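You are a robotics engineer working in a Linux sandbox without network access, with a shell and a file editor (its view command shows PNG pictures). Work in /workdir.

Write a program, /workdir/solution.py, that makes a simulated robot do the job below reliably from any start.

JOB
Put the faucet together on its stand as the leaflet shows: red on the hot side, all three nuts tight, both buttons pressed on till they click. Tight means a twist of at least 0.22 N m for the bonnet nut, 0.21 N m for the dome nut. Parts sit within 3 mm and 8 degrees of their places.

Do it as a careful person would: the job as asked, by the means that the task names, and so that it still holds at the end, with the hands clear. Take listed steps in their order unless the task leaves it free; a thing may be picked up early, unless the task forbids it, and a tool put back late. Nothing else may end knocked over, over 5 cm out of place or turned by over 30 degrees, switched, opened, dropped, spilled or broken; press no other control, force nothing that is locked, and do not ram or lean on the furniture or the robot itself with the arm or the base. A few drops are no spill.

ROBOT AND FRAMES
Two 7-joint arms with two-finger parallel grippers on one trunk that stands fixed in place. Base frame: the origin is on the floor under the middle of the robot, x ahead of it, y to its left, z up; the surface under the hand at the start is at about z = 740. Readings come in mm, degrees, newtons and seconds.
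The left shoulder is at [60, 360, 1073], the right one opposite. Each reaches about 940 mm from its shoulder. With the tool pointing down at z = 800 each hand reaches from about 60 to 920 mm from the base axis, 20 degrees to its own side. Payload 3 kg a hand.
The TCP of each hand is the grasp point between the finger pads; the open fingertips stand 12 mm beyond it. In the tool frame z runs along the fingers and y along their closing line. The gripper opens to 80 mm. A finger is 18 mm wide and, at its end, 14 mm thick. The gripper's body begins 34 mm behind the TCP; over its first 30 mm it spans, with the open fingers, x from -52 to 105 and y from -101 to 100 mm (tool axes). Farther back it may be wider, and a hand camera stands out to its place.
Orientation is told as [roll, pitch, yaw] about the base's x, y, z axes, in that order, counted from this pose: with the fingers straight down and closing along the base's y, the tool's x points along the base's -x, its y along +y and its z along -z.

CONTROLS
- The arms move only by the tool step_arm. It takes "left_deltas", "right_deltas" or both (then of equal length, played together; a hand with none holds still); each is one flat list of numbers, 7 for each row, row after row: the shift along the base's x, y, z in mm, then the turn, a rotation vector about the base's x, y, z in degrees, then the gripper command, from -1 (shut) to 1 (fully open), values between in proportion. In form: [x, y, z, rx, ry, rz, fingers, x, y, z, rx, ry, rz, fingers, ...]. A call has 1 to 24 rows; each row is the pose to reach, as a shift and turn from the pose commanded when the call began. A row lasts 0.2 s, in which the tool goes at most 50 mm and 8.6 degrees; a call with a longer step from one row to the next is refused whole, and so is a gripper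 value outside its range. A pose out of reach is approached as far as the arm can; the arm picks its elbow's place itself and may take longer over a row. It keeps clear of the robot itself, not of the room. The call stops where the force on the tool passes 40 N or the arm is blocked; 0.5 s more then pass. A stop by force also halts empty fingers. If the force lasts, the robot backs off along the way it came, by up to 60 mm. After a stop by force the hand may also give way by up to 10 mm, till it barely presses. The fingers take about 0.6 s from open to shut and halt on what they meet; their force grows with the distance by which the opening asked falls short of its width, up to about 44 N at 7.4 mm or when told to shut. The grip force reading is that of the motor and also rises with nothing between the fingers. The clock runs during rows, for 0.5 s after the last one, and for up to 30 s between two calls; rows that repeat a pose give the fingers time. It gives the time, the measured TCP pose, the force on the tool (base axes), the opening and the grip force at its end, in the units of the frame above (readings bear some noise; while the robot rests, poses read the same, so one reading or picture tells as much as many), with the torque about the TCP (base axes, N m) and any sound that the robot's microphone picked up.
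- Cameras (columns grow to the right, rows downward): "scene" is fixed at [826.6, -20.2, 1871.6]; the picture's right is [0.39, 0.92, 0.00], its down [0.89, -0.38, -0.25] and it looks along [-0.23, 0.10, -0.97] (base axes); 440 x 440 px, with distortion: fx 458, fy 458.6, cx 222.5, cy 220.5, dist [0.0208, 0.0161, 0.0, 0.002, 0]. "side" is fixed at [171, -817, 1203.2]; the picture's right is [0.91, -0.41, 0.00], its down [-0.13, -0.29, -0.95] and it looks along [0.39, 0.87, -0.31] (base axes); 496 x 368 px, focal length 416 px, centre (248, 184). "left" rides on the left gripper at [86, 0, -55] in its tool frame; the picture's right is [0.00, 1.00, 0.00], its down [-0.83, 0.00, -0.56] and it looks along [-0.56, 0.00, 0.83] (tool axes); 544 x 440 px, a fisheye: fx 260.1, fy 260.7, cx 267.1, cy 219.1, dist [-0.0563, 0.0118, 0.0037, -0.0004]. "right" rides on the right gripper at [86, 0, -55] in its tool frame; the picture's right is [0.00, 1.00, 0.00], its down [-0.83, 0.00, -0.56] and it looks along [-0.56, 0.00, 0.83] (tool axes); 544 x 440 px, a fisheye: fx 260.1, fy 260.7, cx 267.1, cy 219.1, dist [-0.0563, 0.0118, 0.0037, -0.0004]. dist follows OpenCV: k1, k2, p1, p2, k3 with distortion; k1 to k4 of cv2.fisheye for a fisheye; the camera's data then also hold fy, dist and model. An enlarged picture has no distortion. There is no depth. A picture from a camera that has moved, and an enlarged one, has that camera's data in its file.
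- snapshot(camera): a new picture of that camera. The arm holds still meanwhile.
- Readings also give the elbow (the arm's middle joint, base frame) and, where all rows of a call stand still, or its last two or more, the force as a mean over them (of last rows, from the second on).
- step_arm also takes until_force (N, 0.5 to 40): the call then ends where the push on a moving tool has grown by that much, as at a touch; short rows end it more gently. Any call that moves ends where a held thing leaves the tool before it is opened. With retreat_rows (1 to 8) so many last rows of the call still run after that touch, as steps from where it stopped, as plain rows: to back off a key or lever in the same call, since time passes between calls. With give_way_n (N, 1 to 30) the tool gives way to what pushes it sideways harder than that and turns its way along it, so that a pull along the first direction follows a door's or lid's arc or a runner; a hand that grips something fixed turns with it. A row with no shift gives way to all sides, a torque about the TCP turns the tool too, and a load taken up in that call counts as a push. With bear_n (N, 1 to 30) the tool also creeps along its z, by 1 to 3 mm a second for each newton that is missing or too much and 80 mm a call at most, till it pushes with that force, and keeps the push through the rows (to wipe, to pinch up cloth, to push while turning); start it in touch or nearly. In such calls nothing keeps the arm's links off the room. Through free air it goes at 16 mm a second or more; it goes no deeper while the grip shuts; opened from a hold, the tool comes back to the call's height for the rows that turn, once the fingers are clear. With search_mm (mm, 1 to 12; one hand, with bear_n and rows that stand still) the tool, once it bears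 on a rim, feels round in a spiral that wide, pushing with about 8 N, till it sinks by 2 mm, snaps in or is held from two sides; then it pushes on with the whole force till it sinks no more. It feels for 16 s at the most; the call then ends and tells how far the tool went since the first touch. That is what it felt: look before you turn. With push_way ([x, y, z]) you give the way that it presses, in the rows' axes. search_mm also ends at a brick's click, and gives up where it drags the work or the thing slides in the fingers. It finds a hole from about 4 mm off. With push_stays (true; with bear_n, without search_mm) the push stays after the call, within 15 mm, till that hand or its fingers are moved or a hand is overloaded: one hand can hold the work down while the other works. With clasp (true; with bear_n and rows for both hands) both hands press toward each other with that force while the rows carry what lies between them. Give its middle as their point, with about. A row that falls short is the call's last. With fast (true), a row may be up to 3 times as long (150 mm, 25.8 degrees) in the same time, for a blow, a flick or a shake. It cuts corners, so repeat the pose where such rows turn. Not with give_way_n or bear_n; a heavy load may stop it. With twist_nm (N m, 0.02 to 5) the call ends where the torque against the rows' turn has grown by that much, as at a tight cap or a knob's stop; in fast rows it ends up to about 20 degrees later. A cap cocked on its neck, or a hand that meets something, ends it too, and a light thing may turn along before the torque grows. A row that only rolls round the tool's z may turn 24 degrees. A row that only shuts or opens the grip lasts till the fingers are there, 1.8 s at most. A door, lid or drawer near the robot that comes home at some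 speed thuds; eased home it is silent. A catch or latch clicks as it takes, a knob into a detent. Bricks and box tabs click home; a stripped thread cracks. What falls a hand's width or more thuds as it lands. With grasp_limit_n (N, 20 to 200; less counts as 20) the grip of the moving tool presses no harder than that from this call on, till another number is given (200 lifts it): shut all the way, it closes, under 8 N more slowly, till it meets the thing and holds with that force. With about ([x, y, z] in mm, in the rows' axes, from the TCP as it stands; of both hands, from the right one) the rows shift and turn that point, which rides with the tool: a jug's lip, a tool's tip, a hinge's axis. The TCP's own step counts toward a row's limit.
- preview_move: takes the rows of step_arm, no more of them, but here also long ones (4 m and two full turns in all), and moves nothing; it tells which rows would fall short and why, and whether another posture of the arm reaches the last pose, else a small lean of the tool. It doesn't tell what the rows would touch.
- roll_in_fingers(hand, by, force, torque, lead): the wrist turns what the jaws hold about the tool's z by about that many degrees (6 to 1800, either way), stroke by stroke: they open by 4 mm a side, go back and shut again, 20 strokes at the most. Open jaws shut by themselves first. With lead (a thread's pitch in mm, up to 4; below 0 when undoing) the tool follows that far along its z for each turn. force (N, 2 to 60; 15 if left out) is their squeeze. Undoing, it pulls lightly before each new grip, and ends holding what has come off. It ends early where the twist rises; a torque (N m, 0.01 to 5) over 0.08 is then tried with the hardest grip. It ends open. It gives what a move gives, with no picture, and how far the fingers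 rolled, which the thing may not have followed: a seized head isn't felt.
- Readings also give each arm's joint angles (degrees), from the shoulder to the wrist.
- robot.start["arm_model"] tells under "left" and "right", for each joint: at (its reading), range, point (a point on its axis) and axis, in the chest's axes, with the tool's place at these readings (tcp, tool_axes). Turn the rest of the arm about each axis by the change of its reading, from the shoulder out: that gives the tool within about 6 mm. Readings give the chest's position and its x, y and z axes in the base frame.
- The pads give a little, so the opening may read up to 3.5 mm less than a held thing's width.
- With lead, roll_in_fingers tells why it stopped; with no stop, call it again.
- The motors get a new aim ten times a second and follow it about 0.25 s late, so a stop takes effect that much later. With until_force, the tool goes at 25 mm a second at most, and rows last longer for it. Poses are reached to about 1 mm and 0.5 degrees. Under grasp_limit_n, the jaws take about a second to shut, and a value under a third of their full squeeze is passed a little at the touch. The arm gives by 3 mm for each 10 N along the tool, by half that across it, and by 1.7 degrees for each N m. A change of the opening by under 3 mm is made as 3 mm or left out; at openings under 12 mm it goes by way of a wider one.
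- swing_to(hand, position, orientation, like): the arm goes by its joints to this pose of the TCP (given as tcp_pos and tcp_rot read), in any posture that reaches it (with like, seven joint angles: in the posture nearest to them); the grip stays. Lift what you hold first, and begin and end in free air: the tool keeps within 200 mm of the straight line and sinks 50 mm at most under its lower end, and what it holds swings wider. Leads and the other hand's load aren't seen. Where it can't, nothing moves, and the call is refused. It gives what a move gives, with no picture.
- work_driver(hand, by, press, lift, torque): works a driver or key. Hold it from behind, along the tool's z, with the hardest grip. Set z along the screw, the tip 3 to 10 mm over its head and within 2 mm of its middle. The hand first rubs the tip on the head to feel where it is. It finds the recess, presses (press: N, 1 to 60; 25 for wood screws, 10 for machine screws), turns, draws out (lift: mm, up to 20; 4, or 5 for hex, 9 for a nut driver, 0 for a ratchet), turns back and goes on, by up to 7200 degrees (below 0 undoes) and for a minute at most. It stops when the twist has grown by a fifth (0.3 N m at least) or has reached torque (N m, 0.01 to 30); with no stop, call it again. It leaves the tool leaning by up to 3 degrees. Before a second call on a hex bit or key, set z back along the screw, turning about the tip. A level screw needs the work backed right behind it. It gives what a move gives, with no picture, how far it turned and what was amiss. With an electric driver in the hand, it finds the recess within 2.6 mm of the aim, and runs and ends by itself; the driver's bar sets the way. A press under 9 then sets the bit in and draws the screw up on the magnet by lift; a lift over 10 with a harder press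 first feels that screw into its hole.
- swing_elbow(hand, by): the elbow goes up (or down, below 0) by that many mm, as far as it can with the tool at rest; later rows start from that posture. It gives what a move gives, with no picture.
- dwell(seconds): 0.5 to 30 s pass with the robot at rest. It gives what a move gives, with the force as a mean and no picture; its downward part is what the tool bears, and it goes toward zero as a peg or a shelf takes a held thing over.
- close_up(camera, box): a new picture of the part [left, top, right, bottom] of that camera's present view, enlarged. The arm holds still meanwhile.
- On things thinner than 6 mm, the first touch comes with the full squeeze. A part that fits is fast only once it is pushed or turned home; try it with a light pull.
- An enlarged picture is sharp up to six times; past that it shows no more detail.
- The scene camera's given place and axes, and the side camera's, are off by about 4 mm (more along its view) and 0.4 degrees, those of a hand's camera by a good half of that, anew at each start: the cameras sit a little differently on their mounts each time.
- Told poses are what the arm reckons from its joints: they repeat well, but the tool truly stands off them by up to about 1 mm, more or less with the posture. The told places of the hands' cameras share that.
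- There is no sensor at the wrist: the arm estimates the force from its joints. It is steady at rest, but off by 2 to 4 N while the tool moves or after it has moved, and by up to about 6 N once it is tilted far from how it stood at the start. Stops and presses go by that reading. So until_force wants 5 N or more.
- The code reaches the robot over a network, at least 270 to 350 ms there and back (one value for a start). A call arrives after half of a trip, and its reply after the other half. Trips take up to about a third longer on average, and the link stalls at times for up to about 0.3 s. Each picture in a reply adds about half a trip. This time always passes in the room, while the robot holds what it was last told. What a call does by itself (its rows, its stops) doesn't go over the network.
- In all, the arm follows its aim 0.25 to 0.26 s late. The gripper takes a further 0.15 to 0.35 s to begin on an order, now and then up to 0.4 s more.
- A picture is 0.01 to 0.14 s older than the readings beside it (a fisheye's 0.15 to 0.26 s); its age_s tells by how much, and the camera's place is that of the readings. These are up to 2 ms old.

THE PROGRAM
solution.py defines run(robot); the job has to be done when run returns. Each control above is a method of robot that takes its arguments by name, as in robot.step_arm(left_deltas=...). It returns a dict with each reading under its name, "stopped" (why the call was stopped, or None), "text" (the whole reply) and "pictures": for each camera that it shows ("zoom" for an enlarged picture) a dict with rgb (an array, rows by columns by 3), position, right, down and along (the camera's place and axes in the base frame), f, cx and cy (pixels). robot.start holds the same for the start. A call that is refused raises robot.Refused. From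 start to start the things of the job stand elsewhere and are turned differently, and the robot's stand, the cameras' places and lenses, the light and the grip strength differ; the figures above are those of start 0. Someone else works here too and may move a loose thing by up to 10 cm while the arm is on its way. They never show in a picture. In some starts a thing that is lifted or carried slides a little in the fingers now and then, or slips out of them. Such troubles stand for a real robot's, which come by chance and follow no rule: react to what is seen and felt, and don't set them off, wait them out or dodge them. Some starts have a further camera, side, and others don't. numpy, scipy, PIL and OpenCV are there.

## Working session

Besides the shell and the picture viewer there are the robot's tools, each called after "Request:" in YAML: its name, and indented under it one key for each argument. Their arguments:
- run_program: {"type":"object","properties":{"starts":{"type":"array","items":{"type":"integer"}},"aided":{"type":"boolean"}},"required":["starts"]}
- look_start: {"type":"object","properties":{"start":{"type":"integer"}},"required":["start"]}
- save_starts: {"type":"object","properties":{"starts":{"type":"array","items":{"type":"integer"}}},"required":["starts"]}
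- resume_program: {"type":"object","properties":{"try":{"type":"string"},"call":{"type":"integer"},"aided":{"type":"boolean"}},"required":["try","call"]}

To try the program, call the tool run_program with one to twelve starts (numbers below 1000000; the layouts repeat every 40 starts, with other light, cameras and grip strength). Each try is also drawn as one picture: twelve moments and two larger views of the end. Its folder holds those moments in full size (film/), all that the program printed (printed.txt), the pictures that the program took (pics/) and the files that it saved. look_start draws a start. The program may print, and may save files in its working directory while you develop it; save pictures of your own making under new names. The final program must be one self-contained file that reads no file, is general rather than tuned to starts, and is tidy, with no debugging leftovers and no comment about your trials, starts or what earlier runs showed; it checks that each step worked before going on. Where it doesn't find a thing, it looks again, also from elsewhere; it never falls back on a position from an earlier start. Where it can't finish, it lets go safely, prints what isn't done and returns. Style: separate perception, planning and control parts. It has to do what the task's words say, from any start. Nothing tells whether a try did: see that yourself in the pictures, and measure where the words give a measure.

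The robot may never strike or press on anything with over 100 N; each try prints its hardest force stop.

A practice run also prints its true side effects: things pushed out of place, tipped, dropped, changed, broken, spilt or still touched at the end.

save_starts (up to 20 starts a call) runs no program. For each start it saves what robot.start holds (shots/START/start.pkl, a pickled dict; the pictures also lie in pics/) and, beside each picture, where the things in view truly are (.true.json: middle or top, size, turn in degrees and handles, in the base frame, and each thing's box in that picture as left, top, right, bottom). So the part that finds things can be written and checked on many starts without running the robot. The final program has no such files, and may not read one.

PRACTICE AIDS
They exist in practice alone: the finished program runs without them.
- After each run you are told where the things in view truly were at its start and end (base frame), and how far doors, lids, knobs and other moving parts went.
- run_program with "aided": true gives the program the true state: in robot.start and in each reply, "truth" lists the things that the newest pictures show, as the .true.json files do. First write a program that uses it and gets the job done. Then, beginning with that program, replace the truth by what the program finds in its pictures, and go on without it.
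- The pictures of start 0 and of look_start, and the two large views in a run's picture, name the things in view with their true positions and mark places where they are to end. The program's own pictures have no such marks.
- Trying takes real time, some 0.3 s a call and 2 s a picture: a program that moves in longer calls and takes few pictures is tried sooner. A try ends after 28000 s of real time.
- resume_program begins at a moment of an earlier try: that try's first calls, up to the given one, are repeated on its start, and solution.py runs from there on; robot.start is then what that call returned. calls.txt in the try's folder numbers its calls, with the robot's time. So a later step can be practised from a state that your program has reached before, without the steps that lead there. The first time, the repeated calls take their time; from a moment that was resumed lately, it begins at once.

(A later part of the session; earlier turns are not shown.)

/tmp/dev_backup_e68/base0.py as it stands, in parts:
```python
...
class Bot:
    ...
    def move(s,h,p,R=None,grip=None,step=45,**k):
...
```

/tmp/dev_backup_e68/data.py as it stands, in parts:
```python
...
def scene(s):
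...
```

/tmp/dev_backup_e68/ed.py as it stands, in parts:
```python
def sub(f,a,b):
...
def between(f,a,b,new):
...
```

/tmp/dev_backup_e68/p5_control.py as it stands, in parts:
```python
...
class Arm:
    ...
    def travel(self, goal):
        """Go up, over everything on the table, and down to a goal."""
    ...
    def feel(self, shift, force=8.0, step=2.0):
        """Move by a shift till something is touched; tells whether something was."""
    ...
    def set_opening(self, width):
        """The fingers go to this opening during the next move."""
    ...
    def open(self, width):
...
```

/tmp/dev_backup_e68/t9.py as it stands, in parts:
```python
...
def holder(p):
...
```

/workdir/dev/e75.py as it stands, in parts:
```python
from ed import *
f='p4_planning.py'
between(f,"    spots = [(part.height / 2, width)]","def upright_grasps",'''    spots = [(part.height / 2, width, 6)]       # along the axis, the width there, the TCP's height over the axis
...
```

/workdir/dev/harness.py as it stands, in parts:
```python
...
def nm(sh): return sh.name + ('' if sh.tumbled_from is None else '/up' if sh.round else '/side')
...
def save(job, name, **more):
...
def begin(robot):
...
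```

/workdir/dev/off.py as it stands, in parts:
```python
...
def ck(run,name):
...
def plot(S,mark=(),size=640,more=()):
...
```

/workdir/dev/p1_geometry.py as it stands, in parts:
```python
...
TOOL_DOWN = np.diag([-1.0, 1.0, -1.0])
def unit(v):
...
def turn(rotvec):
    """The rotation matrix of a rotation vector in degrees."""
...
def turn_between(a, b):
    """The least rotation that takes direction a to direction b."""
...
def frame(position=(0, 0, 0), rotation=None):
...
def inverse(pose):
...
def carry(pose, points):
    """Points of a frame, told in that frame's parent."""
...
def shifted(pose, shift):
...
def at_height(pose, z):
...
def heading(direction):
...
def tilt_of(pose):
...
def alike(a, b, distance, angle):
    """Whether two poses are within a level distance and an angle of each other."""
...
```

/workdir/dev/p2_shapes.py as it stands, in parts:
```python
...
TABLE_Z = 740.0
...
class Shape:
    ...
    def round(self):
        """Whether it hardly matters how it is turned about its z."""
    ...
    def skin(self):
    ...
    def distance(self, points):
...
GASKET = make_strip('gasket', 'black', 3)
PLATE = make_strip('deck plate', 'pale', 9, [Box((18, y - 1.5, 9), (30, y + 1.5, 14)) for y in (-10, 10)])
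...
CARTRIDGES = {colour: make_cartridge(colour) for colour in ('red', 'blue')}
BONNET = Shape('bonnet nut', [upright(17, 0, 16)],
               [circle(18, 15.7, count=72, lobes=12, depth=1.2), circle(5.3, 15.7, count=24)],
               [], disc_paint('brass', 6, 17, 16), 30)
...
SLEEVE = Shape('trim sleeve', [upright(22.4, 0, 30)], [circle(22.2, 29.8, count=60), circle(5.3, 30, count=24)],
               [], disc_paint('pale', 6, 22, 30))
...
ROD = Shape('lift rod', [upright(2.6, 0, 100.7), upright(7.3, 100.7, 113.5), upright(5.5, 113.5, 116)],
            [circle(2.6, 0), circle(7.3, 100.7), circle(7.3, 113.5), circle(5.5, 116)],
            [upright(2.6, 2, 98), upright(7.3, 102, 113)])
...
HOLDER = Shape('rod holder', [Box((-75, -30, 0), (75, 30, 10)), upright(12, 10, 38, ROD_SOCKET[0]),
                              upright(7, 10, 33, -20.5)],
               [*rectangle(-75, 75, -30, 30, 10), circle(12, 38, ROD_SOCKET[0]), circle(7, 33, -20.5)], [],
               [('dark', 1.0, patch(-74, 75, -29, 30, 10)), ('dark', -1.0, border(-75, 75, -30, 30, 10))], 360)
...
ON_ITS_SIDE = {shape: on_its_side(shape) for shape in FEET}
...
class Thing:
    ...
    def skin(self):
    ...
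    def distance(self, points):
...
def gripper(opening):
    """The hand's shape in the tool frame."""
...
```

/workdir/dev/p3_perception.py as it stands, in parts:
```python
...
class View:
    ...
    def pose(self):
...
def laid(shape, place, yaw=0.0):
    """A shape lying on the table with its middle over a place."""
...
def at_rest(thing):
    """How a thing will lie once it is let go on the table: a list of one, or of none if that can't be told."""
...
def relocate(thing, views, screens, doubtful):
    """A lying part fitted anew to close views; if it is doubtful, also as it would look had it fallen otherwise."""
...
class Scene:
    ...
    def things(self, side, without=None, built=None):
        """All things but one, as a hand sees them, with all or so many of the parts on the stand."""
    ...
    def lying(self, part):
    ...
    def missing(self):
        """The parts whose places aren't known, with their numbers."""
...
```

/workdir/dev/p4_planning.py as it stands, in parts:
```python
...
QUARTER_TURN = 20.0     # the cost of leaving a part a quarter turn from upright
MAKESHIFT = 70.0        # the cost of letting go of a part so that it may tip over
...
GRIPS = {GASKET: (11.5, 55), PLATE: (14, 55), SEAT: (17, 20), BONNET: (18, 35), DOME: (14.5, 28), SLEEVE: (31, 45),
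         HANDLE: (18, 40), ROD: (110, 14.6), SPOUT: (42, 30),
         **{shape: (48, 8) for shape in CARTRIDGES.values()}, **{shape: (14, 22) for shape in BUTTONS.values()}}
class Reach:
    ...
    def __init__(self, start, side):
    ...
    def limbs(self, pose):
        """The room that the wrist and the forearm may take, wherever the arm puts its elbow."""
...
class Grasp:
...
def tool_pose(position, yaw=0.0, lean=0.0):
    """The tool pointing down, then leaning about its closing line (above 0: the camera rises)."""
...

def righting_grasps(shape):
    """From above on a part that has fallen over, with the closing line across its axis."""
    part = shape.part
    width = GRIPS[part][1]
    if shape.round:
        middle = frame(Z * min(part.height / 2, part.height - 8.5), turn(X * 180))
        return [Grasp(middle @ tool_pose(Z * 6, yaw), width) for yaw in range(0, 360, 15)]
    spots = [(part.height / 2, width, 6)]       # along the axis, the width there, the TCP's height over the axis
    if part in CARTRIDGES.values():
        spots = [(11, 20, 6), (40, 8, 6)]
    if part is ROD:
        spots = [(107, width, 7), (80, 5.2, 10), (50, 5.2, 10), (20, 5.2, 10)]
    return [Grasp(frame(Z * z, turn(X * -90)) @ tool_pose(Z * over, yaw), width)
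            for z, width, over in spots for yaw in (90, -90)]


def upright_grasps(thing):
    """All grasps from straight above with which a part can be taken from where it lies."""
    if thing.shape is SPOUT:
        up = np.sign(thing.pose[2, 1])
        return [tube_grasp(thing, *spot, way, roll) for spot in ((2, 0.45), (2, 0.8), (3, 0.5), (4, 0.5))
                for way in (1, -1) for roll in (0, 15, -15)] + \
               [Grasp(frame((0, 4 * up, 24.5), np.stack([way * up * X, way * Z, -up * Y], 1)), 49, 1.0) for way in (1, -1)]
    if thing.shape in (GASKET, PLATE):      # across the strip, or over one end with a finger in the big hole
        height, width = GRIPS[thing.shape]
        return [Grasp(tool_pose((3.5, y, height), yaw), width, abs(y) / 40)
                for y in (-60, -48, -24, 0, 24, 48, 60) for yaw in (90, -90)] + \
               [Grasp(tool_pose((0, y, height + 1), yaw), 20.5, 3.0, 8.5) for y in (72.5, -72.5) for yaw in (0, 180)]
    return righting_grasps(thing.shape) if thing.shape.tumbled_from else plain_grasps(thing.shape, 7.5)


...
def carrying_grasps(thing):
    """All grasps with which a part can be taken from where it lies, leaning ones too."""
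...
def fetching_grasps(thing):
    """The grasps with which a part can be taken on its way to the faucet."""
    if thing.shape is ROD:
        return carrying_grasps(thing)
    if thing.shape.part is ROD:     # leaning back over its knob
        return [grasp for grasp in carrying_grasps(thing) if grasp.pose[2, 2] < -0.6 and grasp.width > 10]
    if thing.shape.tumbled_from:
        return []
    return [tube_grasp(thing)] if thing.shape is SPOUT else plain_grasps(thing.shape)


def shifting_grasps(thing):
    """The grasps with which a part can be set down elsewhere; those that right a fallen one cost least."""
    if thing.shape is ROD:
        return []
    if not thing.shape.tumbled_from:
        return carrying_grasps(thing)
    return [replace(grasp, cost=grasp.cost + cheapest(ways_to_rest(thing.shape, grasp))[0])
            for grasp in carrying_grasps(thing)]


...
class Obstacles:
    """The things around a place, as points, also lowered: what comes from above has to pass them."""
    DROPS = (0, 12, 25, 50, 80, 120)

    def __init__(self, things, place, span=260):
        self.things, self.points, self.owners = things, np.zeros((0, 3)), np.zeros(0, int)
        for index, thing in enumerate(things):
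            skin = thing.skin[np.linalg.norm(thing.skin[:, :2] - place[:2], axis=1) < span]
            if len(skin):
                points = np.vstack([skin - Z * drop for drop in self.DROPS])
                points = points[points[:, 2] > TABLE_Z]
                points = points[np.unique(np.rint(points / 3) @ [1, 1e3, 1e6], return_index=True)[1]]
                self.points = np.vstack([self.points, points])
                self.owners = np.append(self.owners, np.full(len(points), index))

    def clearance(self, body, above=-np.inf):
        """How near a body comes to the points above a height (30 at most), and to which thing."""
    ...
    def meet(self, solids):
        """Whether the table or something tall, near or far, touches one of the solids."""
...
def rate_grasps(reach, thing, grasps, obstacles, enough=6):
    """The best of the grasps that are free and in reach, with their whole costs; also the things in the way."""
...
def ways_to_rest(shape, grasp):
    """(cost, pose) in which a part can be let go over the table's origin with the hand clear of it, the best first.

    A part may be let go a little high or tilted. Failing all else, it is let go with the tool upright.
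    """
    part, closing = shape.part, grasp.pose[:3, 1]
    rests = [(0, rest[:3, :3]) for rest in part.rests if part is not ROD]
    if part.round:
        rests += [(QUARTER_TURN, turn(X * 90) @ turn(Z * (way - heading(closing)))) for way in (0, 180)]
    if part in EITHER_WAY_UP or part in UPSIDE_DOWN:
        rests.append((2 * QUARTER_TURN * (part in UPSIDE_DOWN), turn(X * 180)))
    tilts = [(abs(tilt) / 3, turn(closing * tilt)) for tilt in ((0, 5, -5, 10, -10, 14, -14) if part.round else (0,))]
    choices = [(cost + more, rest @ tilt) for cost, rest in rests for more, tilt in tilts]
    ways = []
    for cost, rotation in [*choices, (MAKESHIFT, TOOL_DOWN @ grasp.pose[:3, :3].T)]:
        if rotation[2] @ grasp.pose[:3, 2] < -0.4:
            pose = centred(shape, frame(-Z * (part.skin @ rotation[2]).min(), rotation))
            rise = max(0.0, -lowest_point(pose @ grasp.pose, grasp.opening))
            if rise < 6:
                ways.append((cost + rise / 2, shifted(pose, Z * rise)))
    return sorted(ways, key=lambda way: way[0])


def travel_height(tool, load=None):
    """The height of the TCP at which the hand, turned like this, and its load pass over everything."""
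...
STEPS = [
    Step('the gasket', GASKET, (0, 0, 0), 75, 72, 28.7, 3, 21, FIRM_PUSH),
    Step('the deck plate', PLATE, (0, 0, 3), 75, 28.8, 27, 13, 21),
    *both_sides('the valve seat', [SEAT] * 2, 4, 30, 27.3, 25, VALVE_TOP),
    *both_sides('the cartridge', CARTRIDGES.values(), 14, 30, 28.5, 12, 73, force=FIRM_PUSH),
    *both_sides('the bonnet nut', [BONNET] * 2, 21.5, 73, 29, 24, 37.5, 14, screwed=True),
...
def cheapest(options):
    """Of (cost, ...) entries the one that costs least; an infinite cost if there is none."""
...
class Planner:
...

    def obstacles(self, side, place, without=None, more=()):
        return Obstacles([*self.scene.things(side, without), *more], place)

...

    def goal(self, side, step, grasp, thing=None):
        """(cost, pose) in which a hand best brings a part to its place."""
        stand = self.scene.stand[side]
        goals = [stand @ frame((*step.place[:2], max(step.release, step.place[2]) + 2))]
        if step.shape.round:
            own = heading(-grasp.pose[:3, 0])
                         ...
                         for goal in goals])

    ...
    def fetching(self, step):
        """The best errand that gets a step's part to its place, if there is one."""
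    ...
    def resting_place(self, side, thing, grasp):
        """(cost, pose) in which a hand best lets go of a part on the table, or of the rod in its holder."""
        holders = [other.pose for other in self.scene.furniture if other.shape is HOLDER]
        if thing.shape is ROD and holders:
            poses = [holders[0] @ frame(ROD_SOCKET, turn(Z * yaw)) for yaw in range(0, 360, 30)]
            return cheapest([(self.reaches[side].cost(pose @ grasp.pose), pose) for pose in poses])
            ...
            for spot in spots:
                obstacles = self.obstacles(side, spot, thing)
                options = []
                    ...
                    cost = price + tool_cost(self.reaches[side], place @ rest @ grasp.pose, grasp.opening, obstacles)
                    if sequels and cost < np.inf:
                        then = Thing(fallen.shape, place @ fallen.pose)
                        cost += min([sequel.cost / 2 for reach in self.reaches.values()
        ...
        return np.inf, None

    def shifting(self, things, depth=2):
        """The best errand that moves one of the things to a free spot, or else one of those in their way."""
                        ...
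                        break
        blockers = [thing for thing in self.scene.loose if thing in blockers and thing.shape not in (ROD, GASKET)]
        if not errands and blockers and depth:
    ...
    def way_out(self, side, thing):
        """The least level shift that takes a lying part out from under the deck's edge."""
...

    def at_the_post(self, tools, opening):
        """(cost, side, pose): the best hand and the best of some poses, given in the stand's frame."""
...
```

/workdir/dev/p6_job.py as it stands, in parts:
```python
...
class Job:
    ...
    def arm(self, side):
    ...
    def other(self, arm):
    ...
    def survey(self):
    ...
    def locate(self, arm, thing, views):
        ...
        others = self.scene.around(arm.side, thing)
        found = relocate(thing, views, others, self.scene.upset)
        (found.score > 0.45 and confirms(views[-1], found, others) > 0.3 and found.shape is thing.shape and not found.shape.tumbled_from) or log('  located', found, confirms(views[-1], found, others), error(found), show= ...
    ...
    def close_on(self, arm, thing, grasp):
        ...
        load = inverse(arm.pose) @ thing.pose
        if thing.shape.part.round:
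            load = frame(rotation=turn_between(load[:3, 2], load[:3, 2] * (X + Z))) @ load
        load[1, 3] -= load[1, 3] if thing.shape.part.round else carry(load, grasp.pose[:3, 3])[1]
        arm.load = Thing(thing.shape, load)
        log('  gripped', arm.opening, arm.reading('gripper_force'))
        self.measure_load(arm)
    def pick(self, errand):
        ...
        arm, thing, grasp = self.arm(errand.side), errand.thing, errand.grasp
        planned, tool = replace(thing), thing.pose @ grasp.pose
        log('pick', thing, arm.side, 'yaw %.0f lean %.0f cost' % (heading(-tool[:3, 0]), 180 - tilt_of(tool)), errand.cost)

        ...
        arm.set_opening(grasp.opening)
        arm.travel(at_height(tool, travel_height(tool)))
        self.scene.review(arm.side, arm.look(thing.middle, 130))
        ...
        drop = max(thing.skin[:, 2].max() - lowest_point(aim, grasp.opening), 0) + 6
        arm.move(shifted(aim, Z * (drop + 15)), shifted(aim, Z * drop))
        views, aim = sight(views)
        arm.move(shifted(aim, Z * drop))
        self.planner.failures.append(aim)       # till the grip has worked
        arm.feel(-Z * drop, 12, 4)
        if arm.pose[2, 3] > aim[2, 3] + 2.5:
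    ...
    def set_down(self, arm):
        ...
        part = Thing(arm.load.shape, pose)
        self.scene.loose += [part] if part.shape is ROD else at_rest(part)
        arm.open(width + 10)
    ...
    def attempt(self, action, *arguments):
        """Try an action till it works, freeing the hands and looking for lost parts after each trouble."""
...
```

View /tmp/a.jpg

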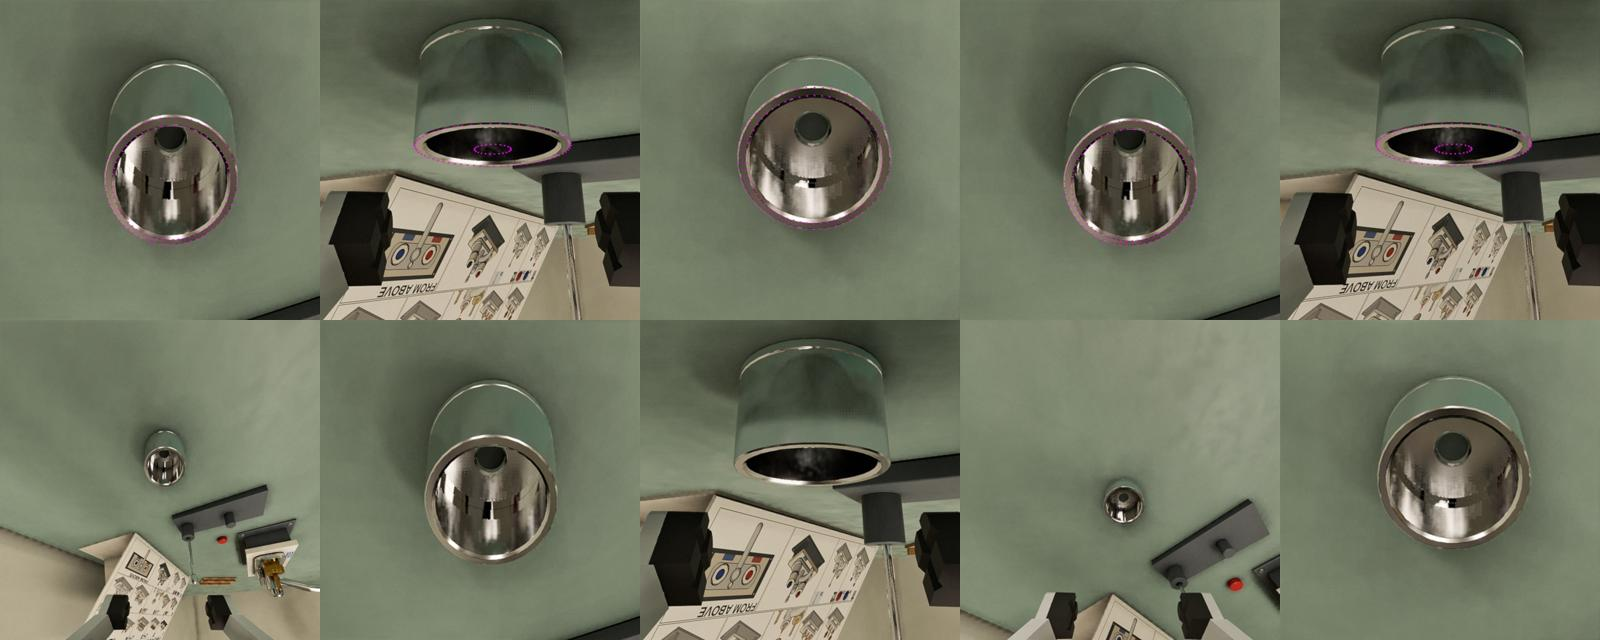

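```bash
cd /workdir/dev; export OMP_NUM_THREADS=1; cp -r /workdir/dev /tmp/dev_backup_e76; cat ed.py; cat lib.py; cat build.py; cat smoke.py | head -30; sed -n 270,285p p4_planning.py; cat > e77.py <<'EOF'
from ed import *
f='p4_planning.py'
between(f,"def righting_grasps(shape):","def upright_grasps",'''def righting_grasps(shape):
    """From above on a part that has fallen over: across its axis, or failing that from end to end."""
    part = shape.part
    width = GRIPS[part][1]
    if shape.round:
        middle = frame(Z * min(part.height / 2, part.height - 8.5), turn(X * 180))
        return [Grasp(middle @ tool_pose(Z * 6, yaw), width) for yaw in range(0, 360, 15)]
    spots = [(part.height / 2, width, 6, 90)]       # along the axis, the width, the TCP's height over the axis, the yaw
    if part in CARTRIDGES.values():
        spots = [(11, 20, 6, 90), (40, 8, 6, 90)]
    spots.append((part.height / 2, part.height, max(6, part.radius - 6), 0))
    if part is ROD:
        spots = [(107, width, 7, 90), (80, 5.2, 10, 90), (50, 5.2, 10, 90), (20, 5.2, 10, 90)]
    return [Grasp(frame(Z * z, turn(X * -90)) @ tool_pose(Z * over, yaw + way), width)
            for z, width, over, yaw in spots for way in (0, 180)]


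''')
sub(f,'''    """The things around a place, as points, also lowered: what comes from above has to pass them."""''','''    """The things around a place, as points, also lowered: what comes down to the place has to pass them."""''')
sub(f,"def __init__(self, things, place, span=260):","def __init__(self, things, place, way_up=Z, span=260):")
sub(f,"skin - Z * drop for drop","skin - way_up * drop for drop")
sub(f,'''    for cost, rotation in [*choices, (MAKESHIFT, TOOL_DOWN @ grasp.pose[:3, :3].T)]:
''','''    endwise = part.round and abs(closing[2]) > 0.9
    for cost, rotation in [*choices, (QUARTER_TURN if endwise else MAKESHIFT, TOOL_DOWN @ grasp.pose[:3, :3].T)]:
''')
between(f,"    def obstacles(self, side, place","    def goal(",'''    def grasps(self, side, thing, grasps):
        for tool in self.failures:
            grasps = [replace(grasp, cost=grasp.cost + 5 * alike(thing.pose @ grasp.pose, tool, 15, 25))
                      for grasp in grasps]
        obstacles = Obstacles(self.scene.things(side, thing), thing.position, self.way_up(side, thing))
        return rate_grasps(self.reaches[side], thing, grasps, obstacles)

''')
sub(f,"obstacles = self.obstacles(side, spot, thing)","obstacles = Obstacles(self.scene.things(side, thing), spot)")
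sub(f,'''                    if sequels and cost < np.inf:
''','''                    if thing.shape in (GASKET, PLATE):      # best turned as it is to be on the stand
                        cost += abs(heading((inverse(self.scene.stand[side]) @ place @ rest)[:, 0])) / 30
                    if sequels and cost < np.inf:
''')
sub(f,'''    def at_the_post(''','''    def way_up(self, side, thing):
        """The line along which a hand comes down to a part, for each mm of height: slanting, if it is under the deck."""
        return Z + 0.6 * np.sign(np.round(self.way_out(side, thing)) .any()) * unit(self.way_out(side, thing))

    def at_the_post(''')
EOF
python e77.py; grep -n "def unit" -A4 p1_geometry.py; grep -n "self.obstacles\|more" p4_planning.py p6_job.py | head
```

```text
def sub(f,a,b):
    s=open(f).read(); assert s.count(a)==1,(f,a[:60],s.count(a)); open(f,'w').write(s.replace(a,b))
def between(f,a,b,new):
    s=open(f).read(); assert s.count(a)==1,(f,a[:60],s.count(a)); i=s.index(a); j=s.index(b,i+1) if b else len(s); open(f,'w').write(s[:i]+new+s[j:])
import glob,os
_d=os.path.dirname(os.path.abspath(__file__))
for _f in sorted(glob.glob(_d+'/p[0-9]_*.py')): exec(compile(open(_f).read(),_f,'exec'))
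import glob,sys,base64
d='/workdir/dev/'
src=''.join(open(f).read().rstrip()+'\n\n\n' for f in sorted(glob.glob(d+'p[0-9]_*.py')))
ck=''
if len(sys.argv)>2:
    f=glob.glob('/workdir/runs/%s*/ck_%s_*.pkl'%(sys.argv[2],sys.argv[3]))[0]; print(f)
    ck=base64.b64encode(open(f,'rb').read()).decode()
open('/workdir/solution.py','w').write(src+open(d+'harness.py').read()+'CHECKPOINT=%r\n'%ck+open(d+sys.argv[1]).read())
import runpy,pickle,glob,os,numpy as np
os.chdir('/tmp'); os.system('rm -f replies.txt'); g=runpy.run_path('/workdir/solution.py')
st=pickle.load(open(glob.glob('/workdir/shots/*/start.pkl')[0],'rb'))
class R:
    start=st; Refused=KeyError
    def close_up(s,**a): return dict(text='x',pictures={'zoom':st['pictures']['left']},truth=[dict(name='a',centre=[1,2,3],tilt=0)])
    def step_arm(s,**a): return dict(st,text='x',stopped=None)
    swing_to=step_arm
c=g['Counted'](R()); c.close_up(camera='left',box=[1,2,3,4]); c.step_arm(left_deltas=[0.]*7,until_force=5.,fast=True); c.swing_to(hand='left',like=[1.,2.]); print(open('replies.txt').read())
    fingers = np.vstack([(FINGER_CORNERS + Y * opening / 2) * (1, way, 1) for way in (1, -1)])
    return pose[2, 3] + min((fingers @ pose[2, :3]).min(), (PALM_CORNERS @ pose[2, :3]).min() - 4)


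def rate_grasps(reach, thing, grasps, obstacles, enough=6):
    """The best of the grasps that are free and in reach, with their whole costs; also the things in the way."""
    costs = [grasp.cost + max(reach.cost(thing.pose @ grasp.pose),
                              reach.cost(at_height(thing.pose @ grasp.pose, TRAVEL_Z + 30))) for grasp in grasps]
    rated, blockers = [], []
    for index in np.argsort(costs):
        if costs[index] == np.inf or (len(rated) >= enough and costs[index] > rated[enough - 1].cost):
            break
        grasp = grasps[index]
        tool = thing.pose @ grasp.pose
        for play in (12, 5) if grasp.play == 12 else [grasp.play]:
            clearance, blocker = obstacles.clearance(Thing(gripper(grasp.width + play), tool))
23:def unit(v):
24-    v = np.asarray(v, float)
25-    return v / np.maximum(np.linalg.norm(v, axis=-1, keepdims=True), 1e-9)
26-
27-
p4_planning.py:318:    choices = [(cost + more, rest @ tilt) for cost, rest in rests for more, tilt in tilts]
p4_planning.py:363:def both_sides(title, shapes, foot, *numbers, **more):
p4_planning.py:364:    return [Step(f'{title} on the {side} side', shape, (0, y, foot), *numbers, **more)
p6_job.py:85:        """Look for missing parts from more sides: first where one was lost, later round the stand."""
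p6_job.py:424:                reached = max(reached, twist_reached(twists[:-2], idle))    # two more steps for good measure
p6_job.py:454:                print(f'Not sure that {step.title} is tight: the fingers slip at {twist:.2f} N m or a little more.')
```

```bash
cd /workdir/dev; export OMP_NUM_THREADS=1; cat > e78.py <<'EOF'
from ed import *
f='p4_planning.py'
sub(f,"Z + 0.6 * np.sign(np.round(self.way_out(side, thing)) .any()) * unit(","Z + 0.6 * unit(")
f='p6_job.py'
sub(f,"relocate(thing, views, others, self.scene.upset)","relocate(thing, views, others, self.scene.upset and len(views) == 1)")
between(f,"        if thing.shape.part.round:\n            load = frame(rotation","        arm.load = Thing(thing.shape, load)",'''        if thing.shape.part.round:
            axis = load[:3, 2]
            load = frame(rotation=turn_between(axis, axis * (Y if abs(axis[1]) > 0.9 else X + Z))) @ load
        load[1, 3] -= carry(load, Z * thing.shape.height / 2 if thing.shape.part.round else grasp.pose[:3, 3])[1]
''')
sub(f,'''        planned, tool = replace(thing), thing.pose @ grasp.pose
''','''        planned, tool, up = replace(thing), thing.pose @ grasp.pose, self.planner.way_up(arm.side, thing)
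''')
sub(f,"arm.travel(at_height(tool, travel_height(tool)))","arm.travel(shifted(tool, up * (travel_height(tool) - tool[2, 3])))")
sub(f,"arm.move(shifted(aim, Z * (drop + 15)), shifted(aim, Z * drop))","arm.move(shifted(aim, up * (drop + 15)), shifted(aim, up * drop))")
sub(f,"arm.move(shifted(aim, Z * drop))","arm.move(shifted(aim, up * drop))")
sub(f,"arm.feel(-Z * drop, 12, 4)","arm.feel(-up * drop, 12, 4)")
EOF
python e78.py; cat > t65.py <<'EOF'
from rv import *
import sys,time
def lay(shape,pos,yaw): return Thing(ON_ITS_SIDE[shape], frame((*pos[:2],TABLE_Z),turn(Z*yaw))@ON_ITS_SIDE[shape].rests[0])
def plan(job,t):
    S,P=job.scene,job.planner; S.loose.append(t); step=[s for s in STEPS if s.shape is t.shape.part][0]; t0=time.time()
    e=P.fetching(step) or P.shifting([t]); S.loose.remove(t)
    if e: tool=e.thing.pose@e.grasp.pose; print(t,'->',e.thing is t,e.side,'cost %.1f width %.0f lean %.0f yaw %.0f'%(e.cost,e.grasp.width,180-tilt_of(tool),heading(-tool[:3,0])),'%.1fs'%(time.time()-t0))
    else: print(t,'NONE','%.1fs'%(time.time()-t0))
job,_=ck('058_start54','drop4'); plan(job,lay(CARTRIDGES['red'],(530,96.4),-156))
job,_=ck('058_start57','step5'); job.scene.loose=[t for t in job.scene.loose if t.shape is not CARTRIDGES['blue']]; plan(job,lay(CARTRIDGES['blue'],(735,-86.3),-83))
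job,_=ck('058_start56','drop7'); print(job.scene.stand['right'][:3,3]); plan(job,Thing(BONNET,frame((627.7,57.9,746))))
EOF
python t65.py
```

```text
red cartridge/side@[530.   96.4 749.9] y-156.0 t90.0 s0.00 -> True left cost 46.0 width 59 lean 0 yaw 24 10.0s
blue cartridge/side@[735.  -86.3 749.9] y-83.0 t90.0 s0.00 NONE 2.3s
[675.8   50.23 790.  ]
bonnet nut@[627.7  57.9 746. ] y0.0 t0.0 s0.00 -> True right cost 8.7 width 35 lean 20 yaw -0 35.9s
```

```bash
cd /workdir/dev; export OMP_NUM_THREADS=1; cat > t66.py <<'EOF'
from rv import *
from collections import Counter
def lay(shape,pos,yaw): return Thing(ON_ITS_SIDE[shape], frame((*pos[:2],TABLE_Z),turn(Z*yaw))@ON_ITS_SIDE[shape].rests[0])
job,_=ck('058_start57','step5'); S,P=job.scene,job.planner; S.loose=[t for t in S.loose if t.shape is not CARTRIDGES['blue']]; t=lay(CARTRIDGES['blue'],(735,-86.3),-83); S.loose.append(t)
print(S.furniture,S.lying(ROD),S.stand['right'][:3,3])
for side in P.reaches:
    gs=[g for g in shifting_grasps(t) if g.width>50]; ob=Obstacles(S.things(side,t),t.position)
    for g in gs[::2]:
        tool=t.pose@g.pose; c,b=ob.clearance(Thing(gripper(64),tool)); print(side,'yaw %.0f lean %.0f'%(heading(-tool[:3,0]),180-tilt_of(tool)),tool[:3,2].round(2),'reach %.1f'%P.reaches[side].cost(tool),'clear %.1f'%c,b and b.shape.name, ob.meet(P.reaches[side].limbs(tool)))
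Image.fromarray(plot(S,[t])).save('/tmp/a.jpg')
EOF
python t66.py | head -60
```

```text
[leaflet@[887.5  72.8 742. ] y-4.4 t35.0 s0.76, rack@[750.8 392.4 740. ] y24.5 t0.0 s0.85, rod holder@[ 668.7 -143.6  740. ] y13.2 t0.0 s0.51] [lift rod@[ 722.7 -130.5  752. ] y13.3 t0.0 s0.00] [624.61 100.39 790.  ]
left yaw -83 lean 0 [ 0.  0. -1.] reach 3.8 clear -9.8 lift rod False
left yaw -83 lean 12 [ 0.03 -0.21 -0.98] reach 2.4 clear -4.0 lift rod False
left yaw -83 lean 16 [ 0.03 -0.27 -0.96] reach 2.0 clear -1.2 lift rod False
left yaw -83 lean 20 [ 0.04 -0.34 -0.94] reach 1.7 clear 2.8 stand True
left yaw -83 lean 24 [ 0.05 -0.4  -0.91] reach 1.4 clear 1.9 stand True
left yaw -83 lean 28 [ 0.06 -0.47 -0.88] reach 1.2 clear 1.8 stand True
left yaw -83 lean 36 [-0.07  0.58 -0.81] reach inf clear -21.2 lift rod False
left yaw -83 lean 44 [-0.08  0.69 -0.72] reach inf clear -13.4 lift rod False
left yaw -83 lean 32 [-0.06  0.53 -0.85] reach inf clear -23.0 lift rod False
left yaw -83 lean 40 [-0.08  0.64 -0.77] reach inf clear -13.4 lift rod False
left yaw 97 lean 12 [ 0.03 -0.21 -0.98] reach inf clear -3.3 lift rod False
left yaw 97 lean 16 [ 0.03 -0.27 -0.96] reach inf clear -3.6 lift rod False
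left yaw 97 lean 20 [ 0.04 -0.34 -0.94] reach inf clear -8.1 lift rod True
left yaw 97 lean 24 [ 0.05 -0.4  -0.91] reach inf clear -10.9 lift rod True
left yaw 97 lean 28 [ 0.06 -0.47 -0.88] reach inf clear -11.3 lift rod True
left yaw 97 lean 32 [ 0.06 -0.53 -0.85] reach inf clear -11.3 lift rod True
left yaw 97 lean 40 [ 0.08 -0.64 -0.77] reach 3.5 clear -7.1 lift rod True
left yaw 97 lean 48 [ 0.09 -0.74 -0.67] reach 2.9 clear -1.4 deck plate True
left yaw 97 lean 36 [ 0.07 -0.58 -0.81] reach 3.7 clear -8.4 lift rod True
right yaw -83 lean 0 [ 0.  0. -1.] reach 3.7 clear -9.8 lift rod False
right yaw -83 lean 12 [ 0.03 -0.21 -0.98] reach inf clear -4.0 lift rod False
right yaw -83 lean 16 [ 0.03 -0.27 -0.96] reach inf clear -1.2 lift rod False
right yaw -83 lean 20 [ 0.04 -0.34 -0.94] reach inf clear 3.1 lift rod False
right yaw -83 lean 24 [ 0.05 -0.4  -0.91] reach inf clear 2.4 stand False
right yaw -83 lean 28 [ 0.06 -0.47 -0.88] reach inf clear 2.2 stand False
right yaw -83 lean 36 [-0.07  0.58 -0.81] reach 2.2 clear -21.2 lift rod False
right yaw -83 lean 44 [-0.08  0.69 -0.72] reach 1.9 clear -13.4 lift rod False
right yaw -83 lean 32 [-0.06  0.53 -0.85] reach 2.3 clear -23.0 lift rod False
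right yaw -83 lean 40 [-0.08  0.64 -0.77] reach 2.0 clear -13.4 lift rod False
right yaw 97 lean 12 [ 0.03 -0.21 -0.98] reach 1.2 clear -3.3 lift rod False
right yaw 97 lean 16 [ 0.03 -0.27 -0.96] reach 1.2 clear -3.6 lift rod False
right yaw 97 lean 20 [ 0.04 -0.34 -0.94] reach 1.2 clear -8.1 lift rod False
right yaw 97 lean 24 [ 0.05 -0.4  -0.91] reach 1.2 clear -10.9 lift rod False
right yaw 97 lean 28 [ 0.06 -0.47 -0.88] reach 1.2 clear -11.3 lift rod False
right yaw 97 lean 32 [ 0.06 -0.53 -0.85] reach 1.5 clear -11.3 lift rod False
right yaw 97 lean 40 [ 0.08 -0.64 -0.77] reach 2.3 clear -7.1 lift rod False
right yaw 97 lean 48 [ 0.09 -0.74 -0.67] reach 3.1 clear -0.9 deck plate True
right yaw 97 lean 36 [ 0.07 -0.58 -0.81] reach 1.9 clear -8.4 lift rod False
```

View /tmp/a.jpg

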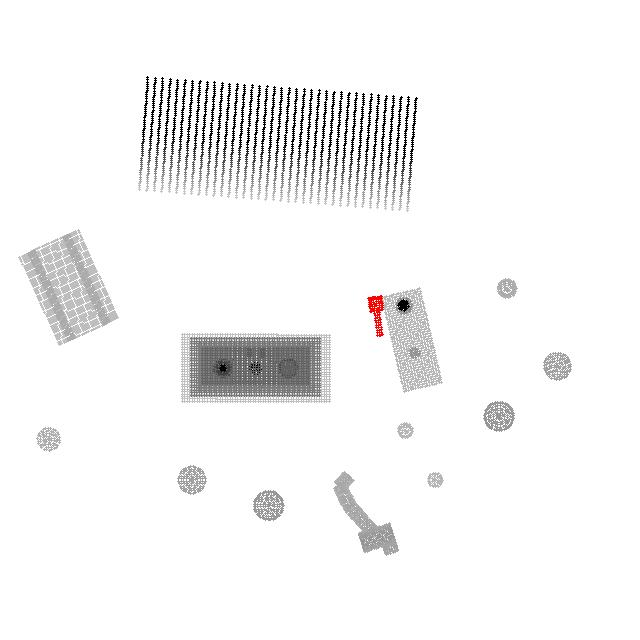

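```bash
cd /workdir/dev; export OMP_NUM_THREADS=1; cat > mc.py <<'EOF'
from rv import *
from collections import Counter
import sys,time
RUNS=[('058_start54','step4'),('058_start57','step5'),('058_start56','step7'),('058_start59','step7'),('058_start55','step4'),('058_start86','step6'),('058_start93','step5')]
def thrown(S,shape,rng):
    """Lands near the stand, then goes on till it meets something or stops."""
    st=S.stand['right'][:3,3]; things=S.things('right')
    def hit(t): return any(o.distance(t.skin[::3]).min()<0.3 for o in things if np.linalg.norm(o.middle[:2]-t.middle[:2])<o.shape.span+80)
    while True:
        p=st+rng.normal(0,1,3)*(110,170,0); t=laid(shape,p,rng.uniform(0,360))
        if not hit(t) and 380<p[0]<860: break
    way=turn(Z*rng.normal(0,50))@unit((st-p)*(X+Y))
    for _ in range(int(rng.exponential(50)/2)):
        n=Thing(shape,shifted(t.pose,2*way))
        if hit(n): break
        t=n
    return t
def cases(seed,n):
    rng=np.random.default_rng(seed)
    for k in range(n):
        run,name=RUNS[k%len(RUNS)]; job,_=ck(run,name); S=job.scene
        shape=[ON_ITS_SIDE[CARTRIDGES['blue']],ON_ITS_SIDE[CARTRIDGES['blue']],BONNET,ON_ITS_SIDE[SLEEVE],SLEEVE][rng.integers(5)]
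        S.loose=[t for t in S.loose if t.shape.part is not shape.part]
        t=thrown(S,shape,rng); S.loose.append(t); yield job,t
if __name__=='__main__':
    bad=[];C=Counter()
    for k,(job,t) in enumerate(cases(int(sys.argv[1]),70)):
        P=job.planner; ok=False; B=[]
        for side in P.reaches:
            r,b=P.grasps(side,t,shifting_grasps(t)); ok|=bool(r); B+=b
        C[nm(t.shape),ok]+=1
        if not ok:
            print(k,t,Counter(b.shape.name for b in B).most_common(3)); im=plot(job.scene,[t],1000); c=int(500-t.middle[1]),int(1200-t.middle[0]); bad.append(np.pad(im,((160,160),(160,160),(0,0)))[c[1]:c[1]+320,c[0]:c[0]+320])
    print(C); pickle.dump(bad,open('/tmp/bad%s.pkl'%sys.argv[1],'wb'))
EOF
(python mc.py 1 > /tmp/mc1.txt 2>&1 &) ; time python mc.py 2 > /tmp/mc2.txt 2>&1; sleep 15; cut -c1-260 /tmp/mc1.txt /tmp/mc2.txt; python - <<'EOF'
import pickle,numpy as np
from PIL import Image
b=pickle.load(open('/tmp/bad1.pkl','rb'))+pickle.load(open('/tmp/bad2.pkl','rb')); b=b[:20]; b+=[b[0]*0]*(-len(b)%5)
Image.fromarray(np.vstack([np.hstack(b[i:i+5]) for i in range(0,len(b),5)])).save('/tmp/a.jpg')
EOF
```

```text
39 blue cartridge/side@[567.5 -76.2 749.9] y-37.3 t90.0 s0.00 [('stand', 99), ('deck plate', 48), ('valve seat', 7)]
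Counter({('blue cartridge/side', True): 24, ('trim sleeve', True): 18, ('trim sleeve/side', True): 14, ('bonnet nut', True): 13, ('blue cartridge/side', False): 1})
real	3m53.909s
user	3m50.480s
sys	0m0.246s
Traceback (most recent call last):
  File "<stdin>", line 3, in <module>
FileNotFoundError: [Errno 2] No such file or directory: '/tmp/bad1.pkl'
```

View /tmp/a.jpg

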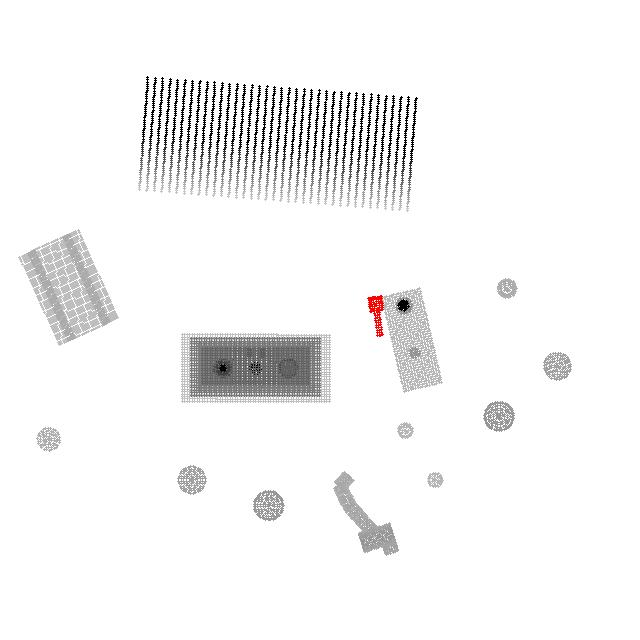

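```bash
cd /workdir/dev; sleep 20; cut -c1-260 /tmp/mc1.txt; ps aux | grep mc.py | head -3
```

```text
agent     4953  0.0  0.0   4320  2608 ?        S    00:52   0:00 grep mc.py
```

```bash
cd /workdir/dev; export OMP_NUM_THREADS=1; cat > e79.py <<'EOF'
from ed import *
f='p4_planning.py'
sub(f,'''    if thing.shape is ROD:
        return []
    if not thing.shape.tumbled_from:
        return carrying_grasps(thing)
''','''    if not thing.shape.tumbled_from and thing.shape is not ROD:
        return carrying_grasps(thing)
''')
sub(f,'''        """(cost, pose) in which a hand best lets go of a part on the table, or of the rod in its holder."""
        holders = [other.pose for other in self.scene.furniture if other.shape is HOLDER]
        if thing.shape is ROD and holders:
''','''        """(cost, pose) in which a hand best lets go of a part on the table; a rod held upright goes in its holder."""
        holders = [other.pose for other in self.scene.furniture if other.shape is HOLDER]
        if thing.shape is ROD and holders and cheapest(ways_to_rest(ROD, grasp))[0] >= MAKESHIFT:
''')
sub(f,"thing in blockers and thing.shape not in (ROD, GASKET)]","thing in blockers and thing.shape is not GASKET]")
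sub(f,'''    return [replace(grasp, cost=grasp.cost + cheapest(ways_to_rest(thing.shape, grasp))[0])
            for grasp in carrying_grasps(thing)]
''','''    prices = [(grasp, cheapest(ways_to_rest(thing.shape, grasp))[0]) for grasp in carrying_grasps(thing)]
    return [replace(grasp, cost=grasp.cost + price) for grasp, price in prices if price < MAKESHIFT]
''')
f='p6_job.py'
sub(f,"[part] if part.shape is ROD else at_rest(part)","at_rest(part) or [part] * (part.shape is ROD)")
EOF
python e79.py; cat >> t65.py <<'EOF'
EOF
sed -i 's/^job,_=ck(.058_start56/#&/' t65.py; python t65.py; cut -c1-260 /tmp/mc1.txt
```

```text
red cartridge/side@[530.   96.4 749.9] y-156.0 t90.0 s0.00 -> True left cost 46.0 width 59 lean 0 yaw 24 8.8s
blue cartridge/side@[735.  -86.3 749.9] y-83.0 t90.0 s0.00 -> False left cost 52.1 width 15 lean 40 yaw -69 5.0s
24 blue cartridge/side@[684.1  90.3 749.9] y16.6 t90.0 s0.00 [('stand', 46), ('blue cartridge', 33), ('deck plate', 32)]
28 blue cartridge/side@[508.2 112.7 749.9] y47.6 t90.0 s0.00 [('stand', 68), ('red cartridge', 54), ('deck plate', 46)]
35 blue cartridge/side@[590.8 234.3 749.9] y45.7 t90.0 s0.00 [('stand', 56), ('deck plate', 28), ('gasket', 1)]
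37 blue cartridge/side@[732.1  64.2 749.9] y62.8 t90.0 s0.00 [('stand', 36), ('deck plate', 22), ('blue cartridge', 20)]
44 trim sleeve/side@[751.2 200.  762.4] y-3.0 t90.0 s0.00 [('spout', 40), ('bonnet nut', 10), ('red cartridge', 4)]
49 blue cartridge/side@[709.7  23.4 749.9] y-134.4 t90.0 s0.00 [('stand', 74), ('deck plate', 30), ('lift rod', 30)]
55 bonnet nut@[1016.1   79.   740. ] y47.0 t0.0 s0.00 []
56 blue cartridge/side@[567.3 101.  749.9] y-23.3 t90.0 s0.00 [('stand', 86), ('deck plate', 42), ('red cartridge', 15)]
60 blue cartridge/side@[ 835.8 -130.1  749.9] y-164.8 t90.0 s0.00 [('red cartridge', 14)]
65 blue cartridge/side@[748.6  -8.  749.9] y-151.0 t90.0 s0.00 [('stand', 45), ('deck plate', 32), ('blue cartridge', 28)]
68 blue cartridge/side@[683.3   5.2 749.9] y157.0 t90.0 s0.00 [('stand', 53), ('deck plate', 38), ('red cartridge', 29)]
Counter({('bonnet nut', True): 18, ('blue cartridge/side', True): 17, ('trim sleeve', True): 14, ('trim sleeve/side', True): 10, ('blue cartridge/side', False): 9, ('trim sleeve/side', False): 1, ('bonnet nut', False): 1})
```

```bash
cd /workdir/dev; export OMP_NUM_THREADS=1; cat > e80.py <<'EOF'
from ed import *
f='p4_planning.py'
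between(f,"def righting_grasps(shape):","def upright_grasps",'''def righting_grasps(shape):
    """From above on a part that has fallen over: across its axis, or failing that askew or from end to end."""
    part = shape.part
    width = GRIPS[part][1]
    if shape.round:
        middle = frame(Z * min(part.height / 2, part.height - 8.5), turn(X * 180))
        return [Grasp(middle @ tool_pose(Z * 6, yaw), width) for yaw in range(0, 360, 15)]

    def at(along, over, width, skew=0, *more):
        return [Grasp(frame(Z * along, turn(X * -90)) @ tool_pose(Z * over, yaw + skew), width, *more)
                for yaw in (90, -90)]

    if part is ROD:
        return at(107, 7, width) + at(80, 10, 5.2) + at(50, 10, 5.2) + at(20, 10, 5.2)
    endwise = at(part.height / 2, max(6, part.radius - 6), part.height, 90)
    if part not in CARTRIDGES.values():
        return at(part.height / 2, 6, width) + endwise
    askew = [at(along, 6, width, way * skew, QUARTER_TURN, play) for way in (1, -1)     # the fingers swing it into line
             for along, width, skew, play in ((11, 20, 25, 16), (45, 8, 25, 20), (45, 8, 50, 36))]
    return at(11, 6, 20) + at(40, 6, 8) + endwise + sum(askew, [])


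''')
EOF
python e80.py; cat > mc2.py <<'EOF'
from mc import *
import time
def lay(pos,yaw,shape=CARTRIDGES['blue']): return Thing(ON_ITS_SIDE[shape], frame((*pos[:2],TABLE_Z),turn(Z*yaw))@ON_ITS_SIDE[shape].rests[0])
L=[(39,(567.5,-76.2),-37.3),(24,(684.1,90.3),16.6),(28,(508.2,112.7),47.6),(35,(590.8,234.3),45.7),(37,(732.1,64.2),62.8),(49,(709.7,23.4),-134.4),(56,(567.3,101),-23.3),(60,(835.8,-130.1),-164.8),(65,(748.6,-8),-151),(68,(683.3,5.2),157)]
ims=[]
for k,p,y in L:
    job,_=ck(*RUNS[k%7]); S,P=job.scene,job.planner; t=lay(p,y); S.loose=[o for o in S.loose if o.shape.part is not t.shape.part]+[t]; S.built=S.built[:5]
    t0=time.time(); gs=shifting_grasps(t); t1=time.time(); out=[]
    for side in P.reaches:
        r,b=P.grasps(side,t,gs); out+=[(side[0],round(g.cost),g.width,g.play,round(180-tilt_of(t.pose@g.pose))) for g in r[:1]]
    print(k,len(gs),'%.1f %.1f'%(t1-t0,time.time()-t1),out); im=plot(S,[t],1000); c=int(500-t.middle[1]),int(1200-t.middle[0]); ims.append(np.pad(im,((160,160),(160,160),(0,0)))[c[1]:c[1]+320,c[0]:c[0]+320])
Image.fromarray(np.vstack([np.hstack(ims[:5]),np.hstack(ims[5:])])).save('/tmp/a.jpg')
EOF
python mc2.py
```

```text
39 342 0.2 5.4 [('l', 26, 8, 20, 44), ('r', 27, 8, 20, 28)]
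24 342 0.2 6.0 [('r', 37, 8, 20, 36)]
28 342 0.2 6.5 [('l', 43, 8, 36, 0), ('r', 43, 8, 36, 12)]
35 342 0.2 4.6 [('l', 47, 20, 16, 20)]
37 342 0.2 3.9 [('l', 44, 8, 20, 0)]
49 342 0.2 7.0 []
56 342 0.2 7.3 [('l', 45, 8, 36, 12), ('r', 44, 8, 36, 12)]
60 342 0.2 1.6 []
65 342 0.2 5.6 []
68 342 0.1 4.4 [('l', 31, 8, 20, 44)]
```

View /tmp/a.jpg

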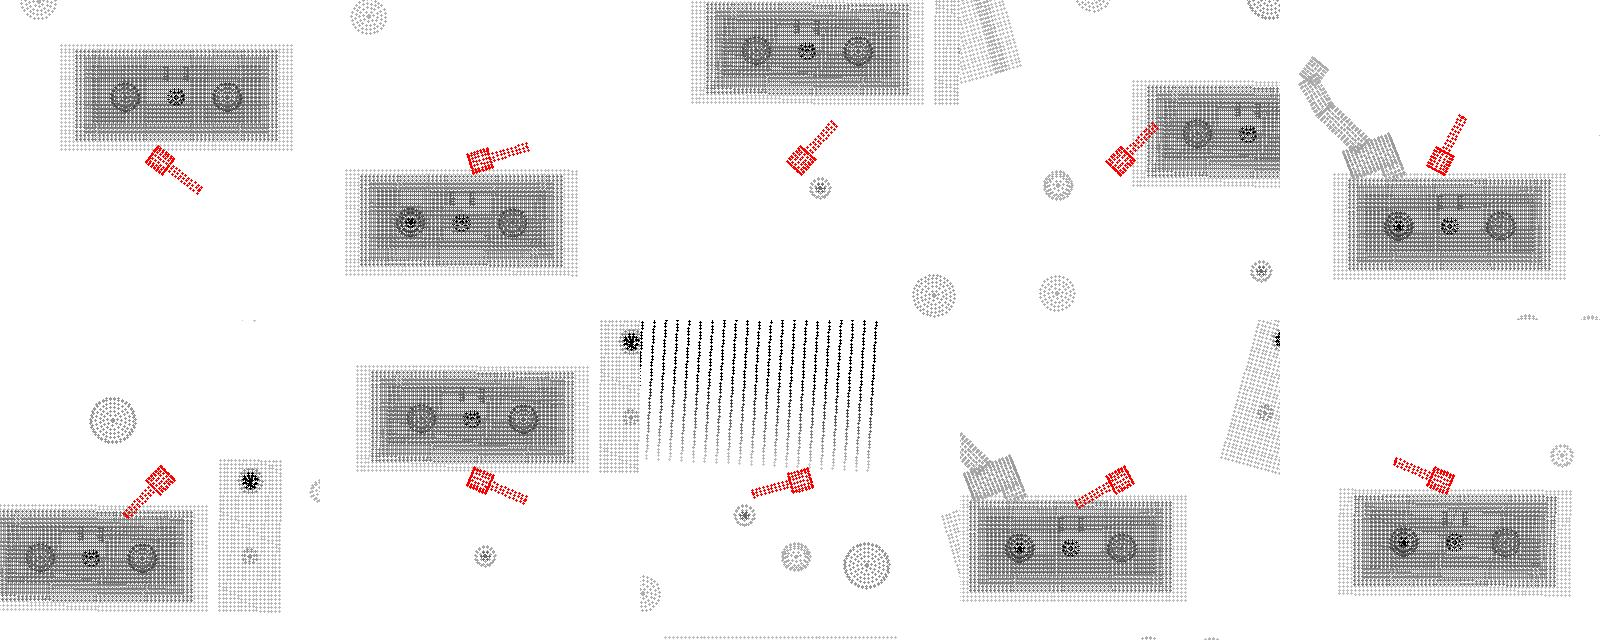

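```bash
cd /workdir/dev; export OMP_NUM_THREADS=1; cat > xres.py <<'EOF'
def run(robot):
    job, m = begin(robot)
    for a in job.arms:
        a.aim = a.commanded = a.pose; a.load = None; a.set_opening(a.opening)
    step = STEPS[len(job.scene.built)]
    if not job.scene.missing(): job.scene.loose.remove(job.scene.lying(step.shape)[0])
    print('missing', [s.name for s in job.scene.missing()])
    global MOST_TRIES
    MOST_TRIES = 5
    try:
        job.survey()
        job.attempt(job.carry_out, step); print('STEP DONE', step.title)
    except Exception as e:
        import traceback; print(traceback.format_exc()[-600:])
    print(' ' * 4000); print('end')
EOF
python build.py xres.py 058_start54 drop4; python smoke.py | head -2
```

```text
/workdir/runs/058_start54/ck_drop4_296.pkl
1 close_up l
   truth []
```

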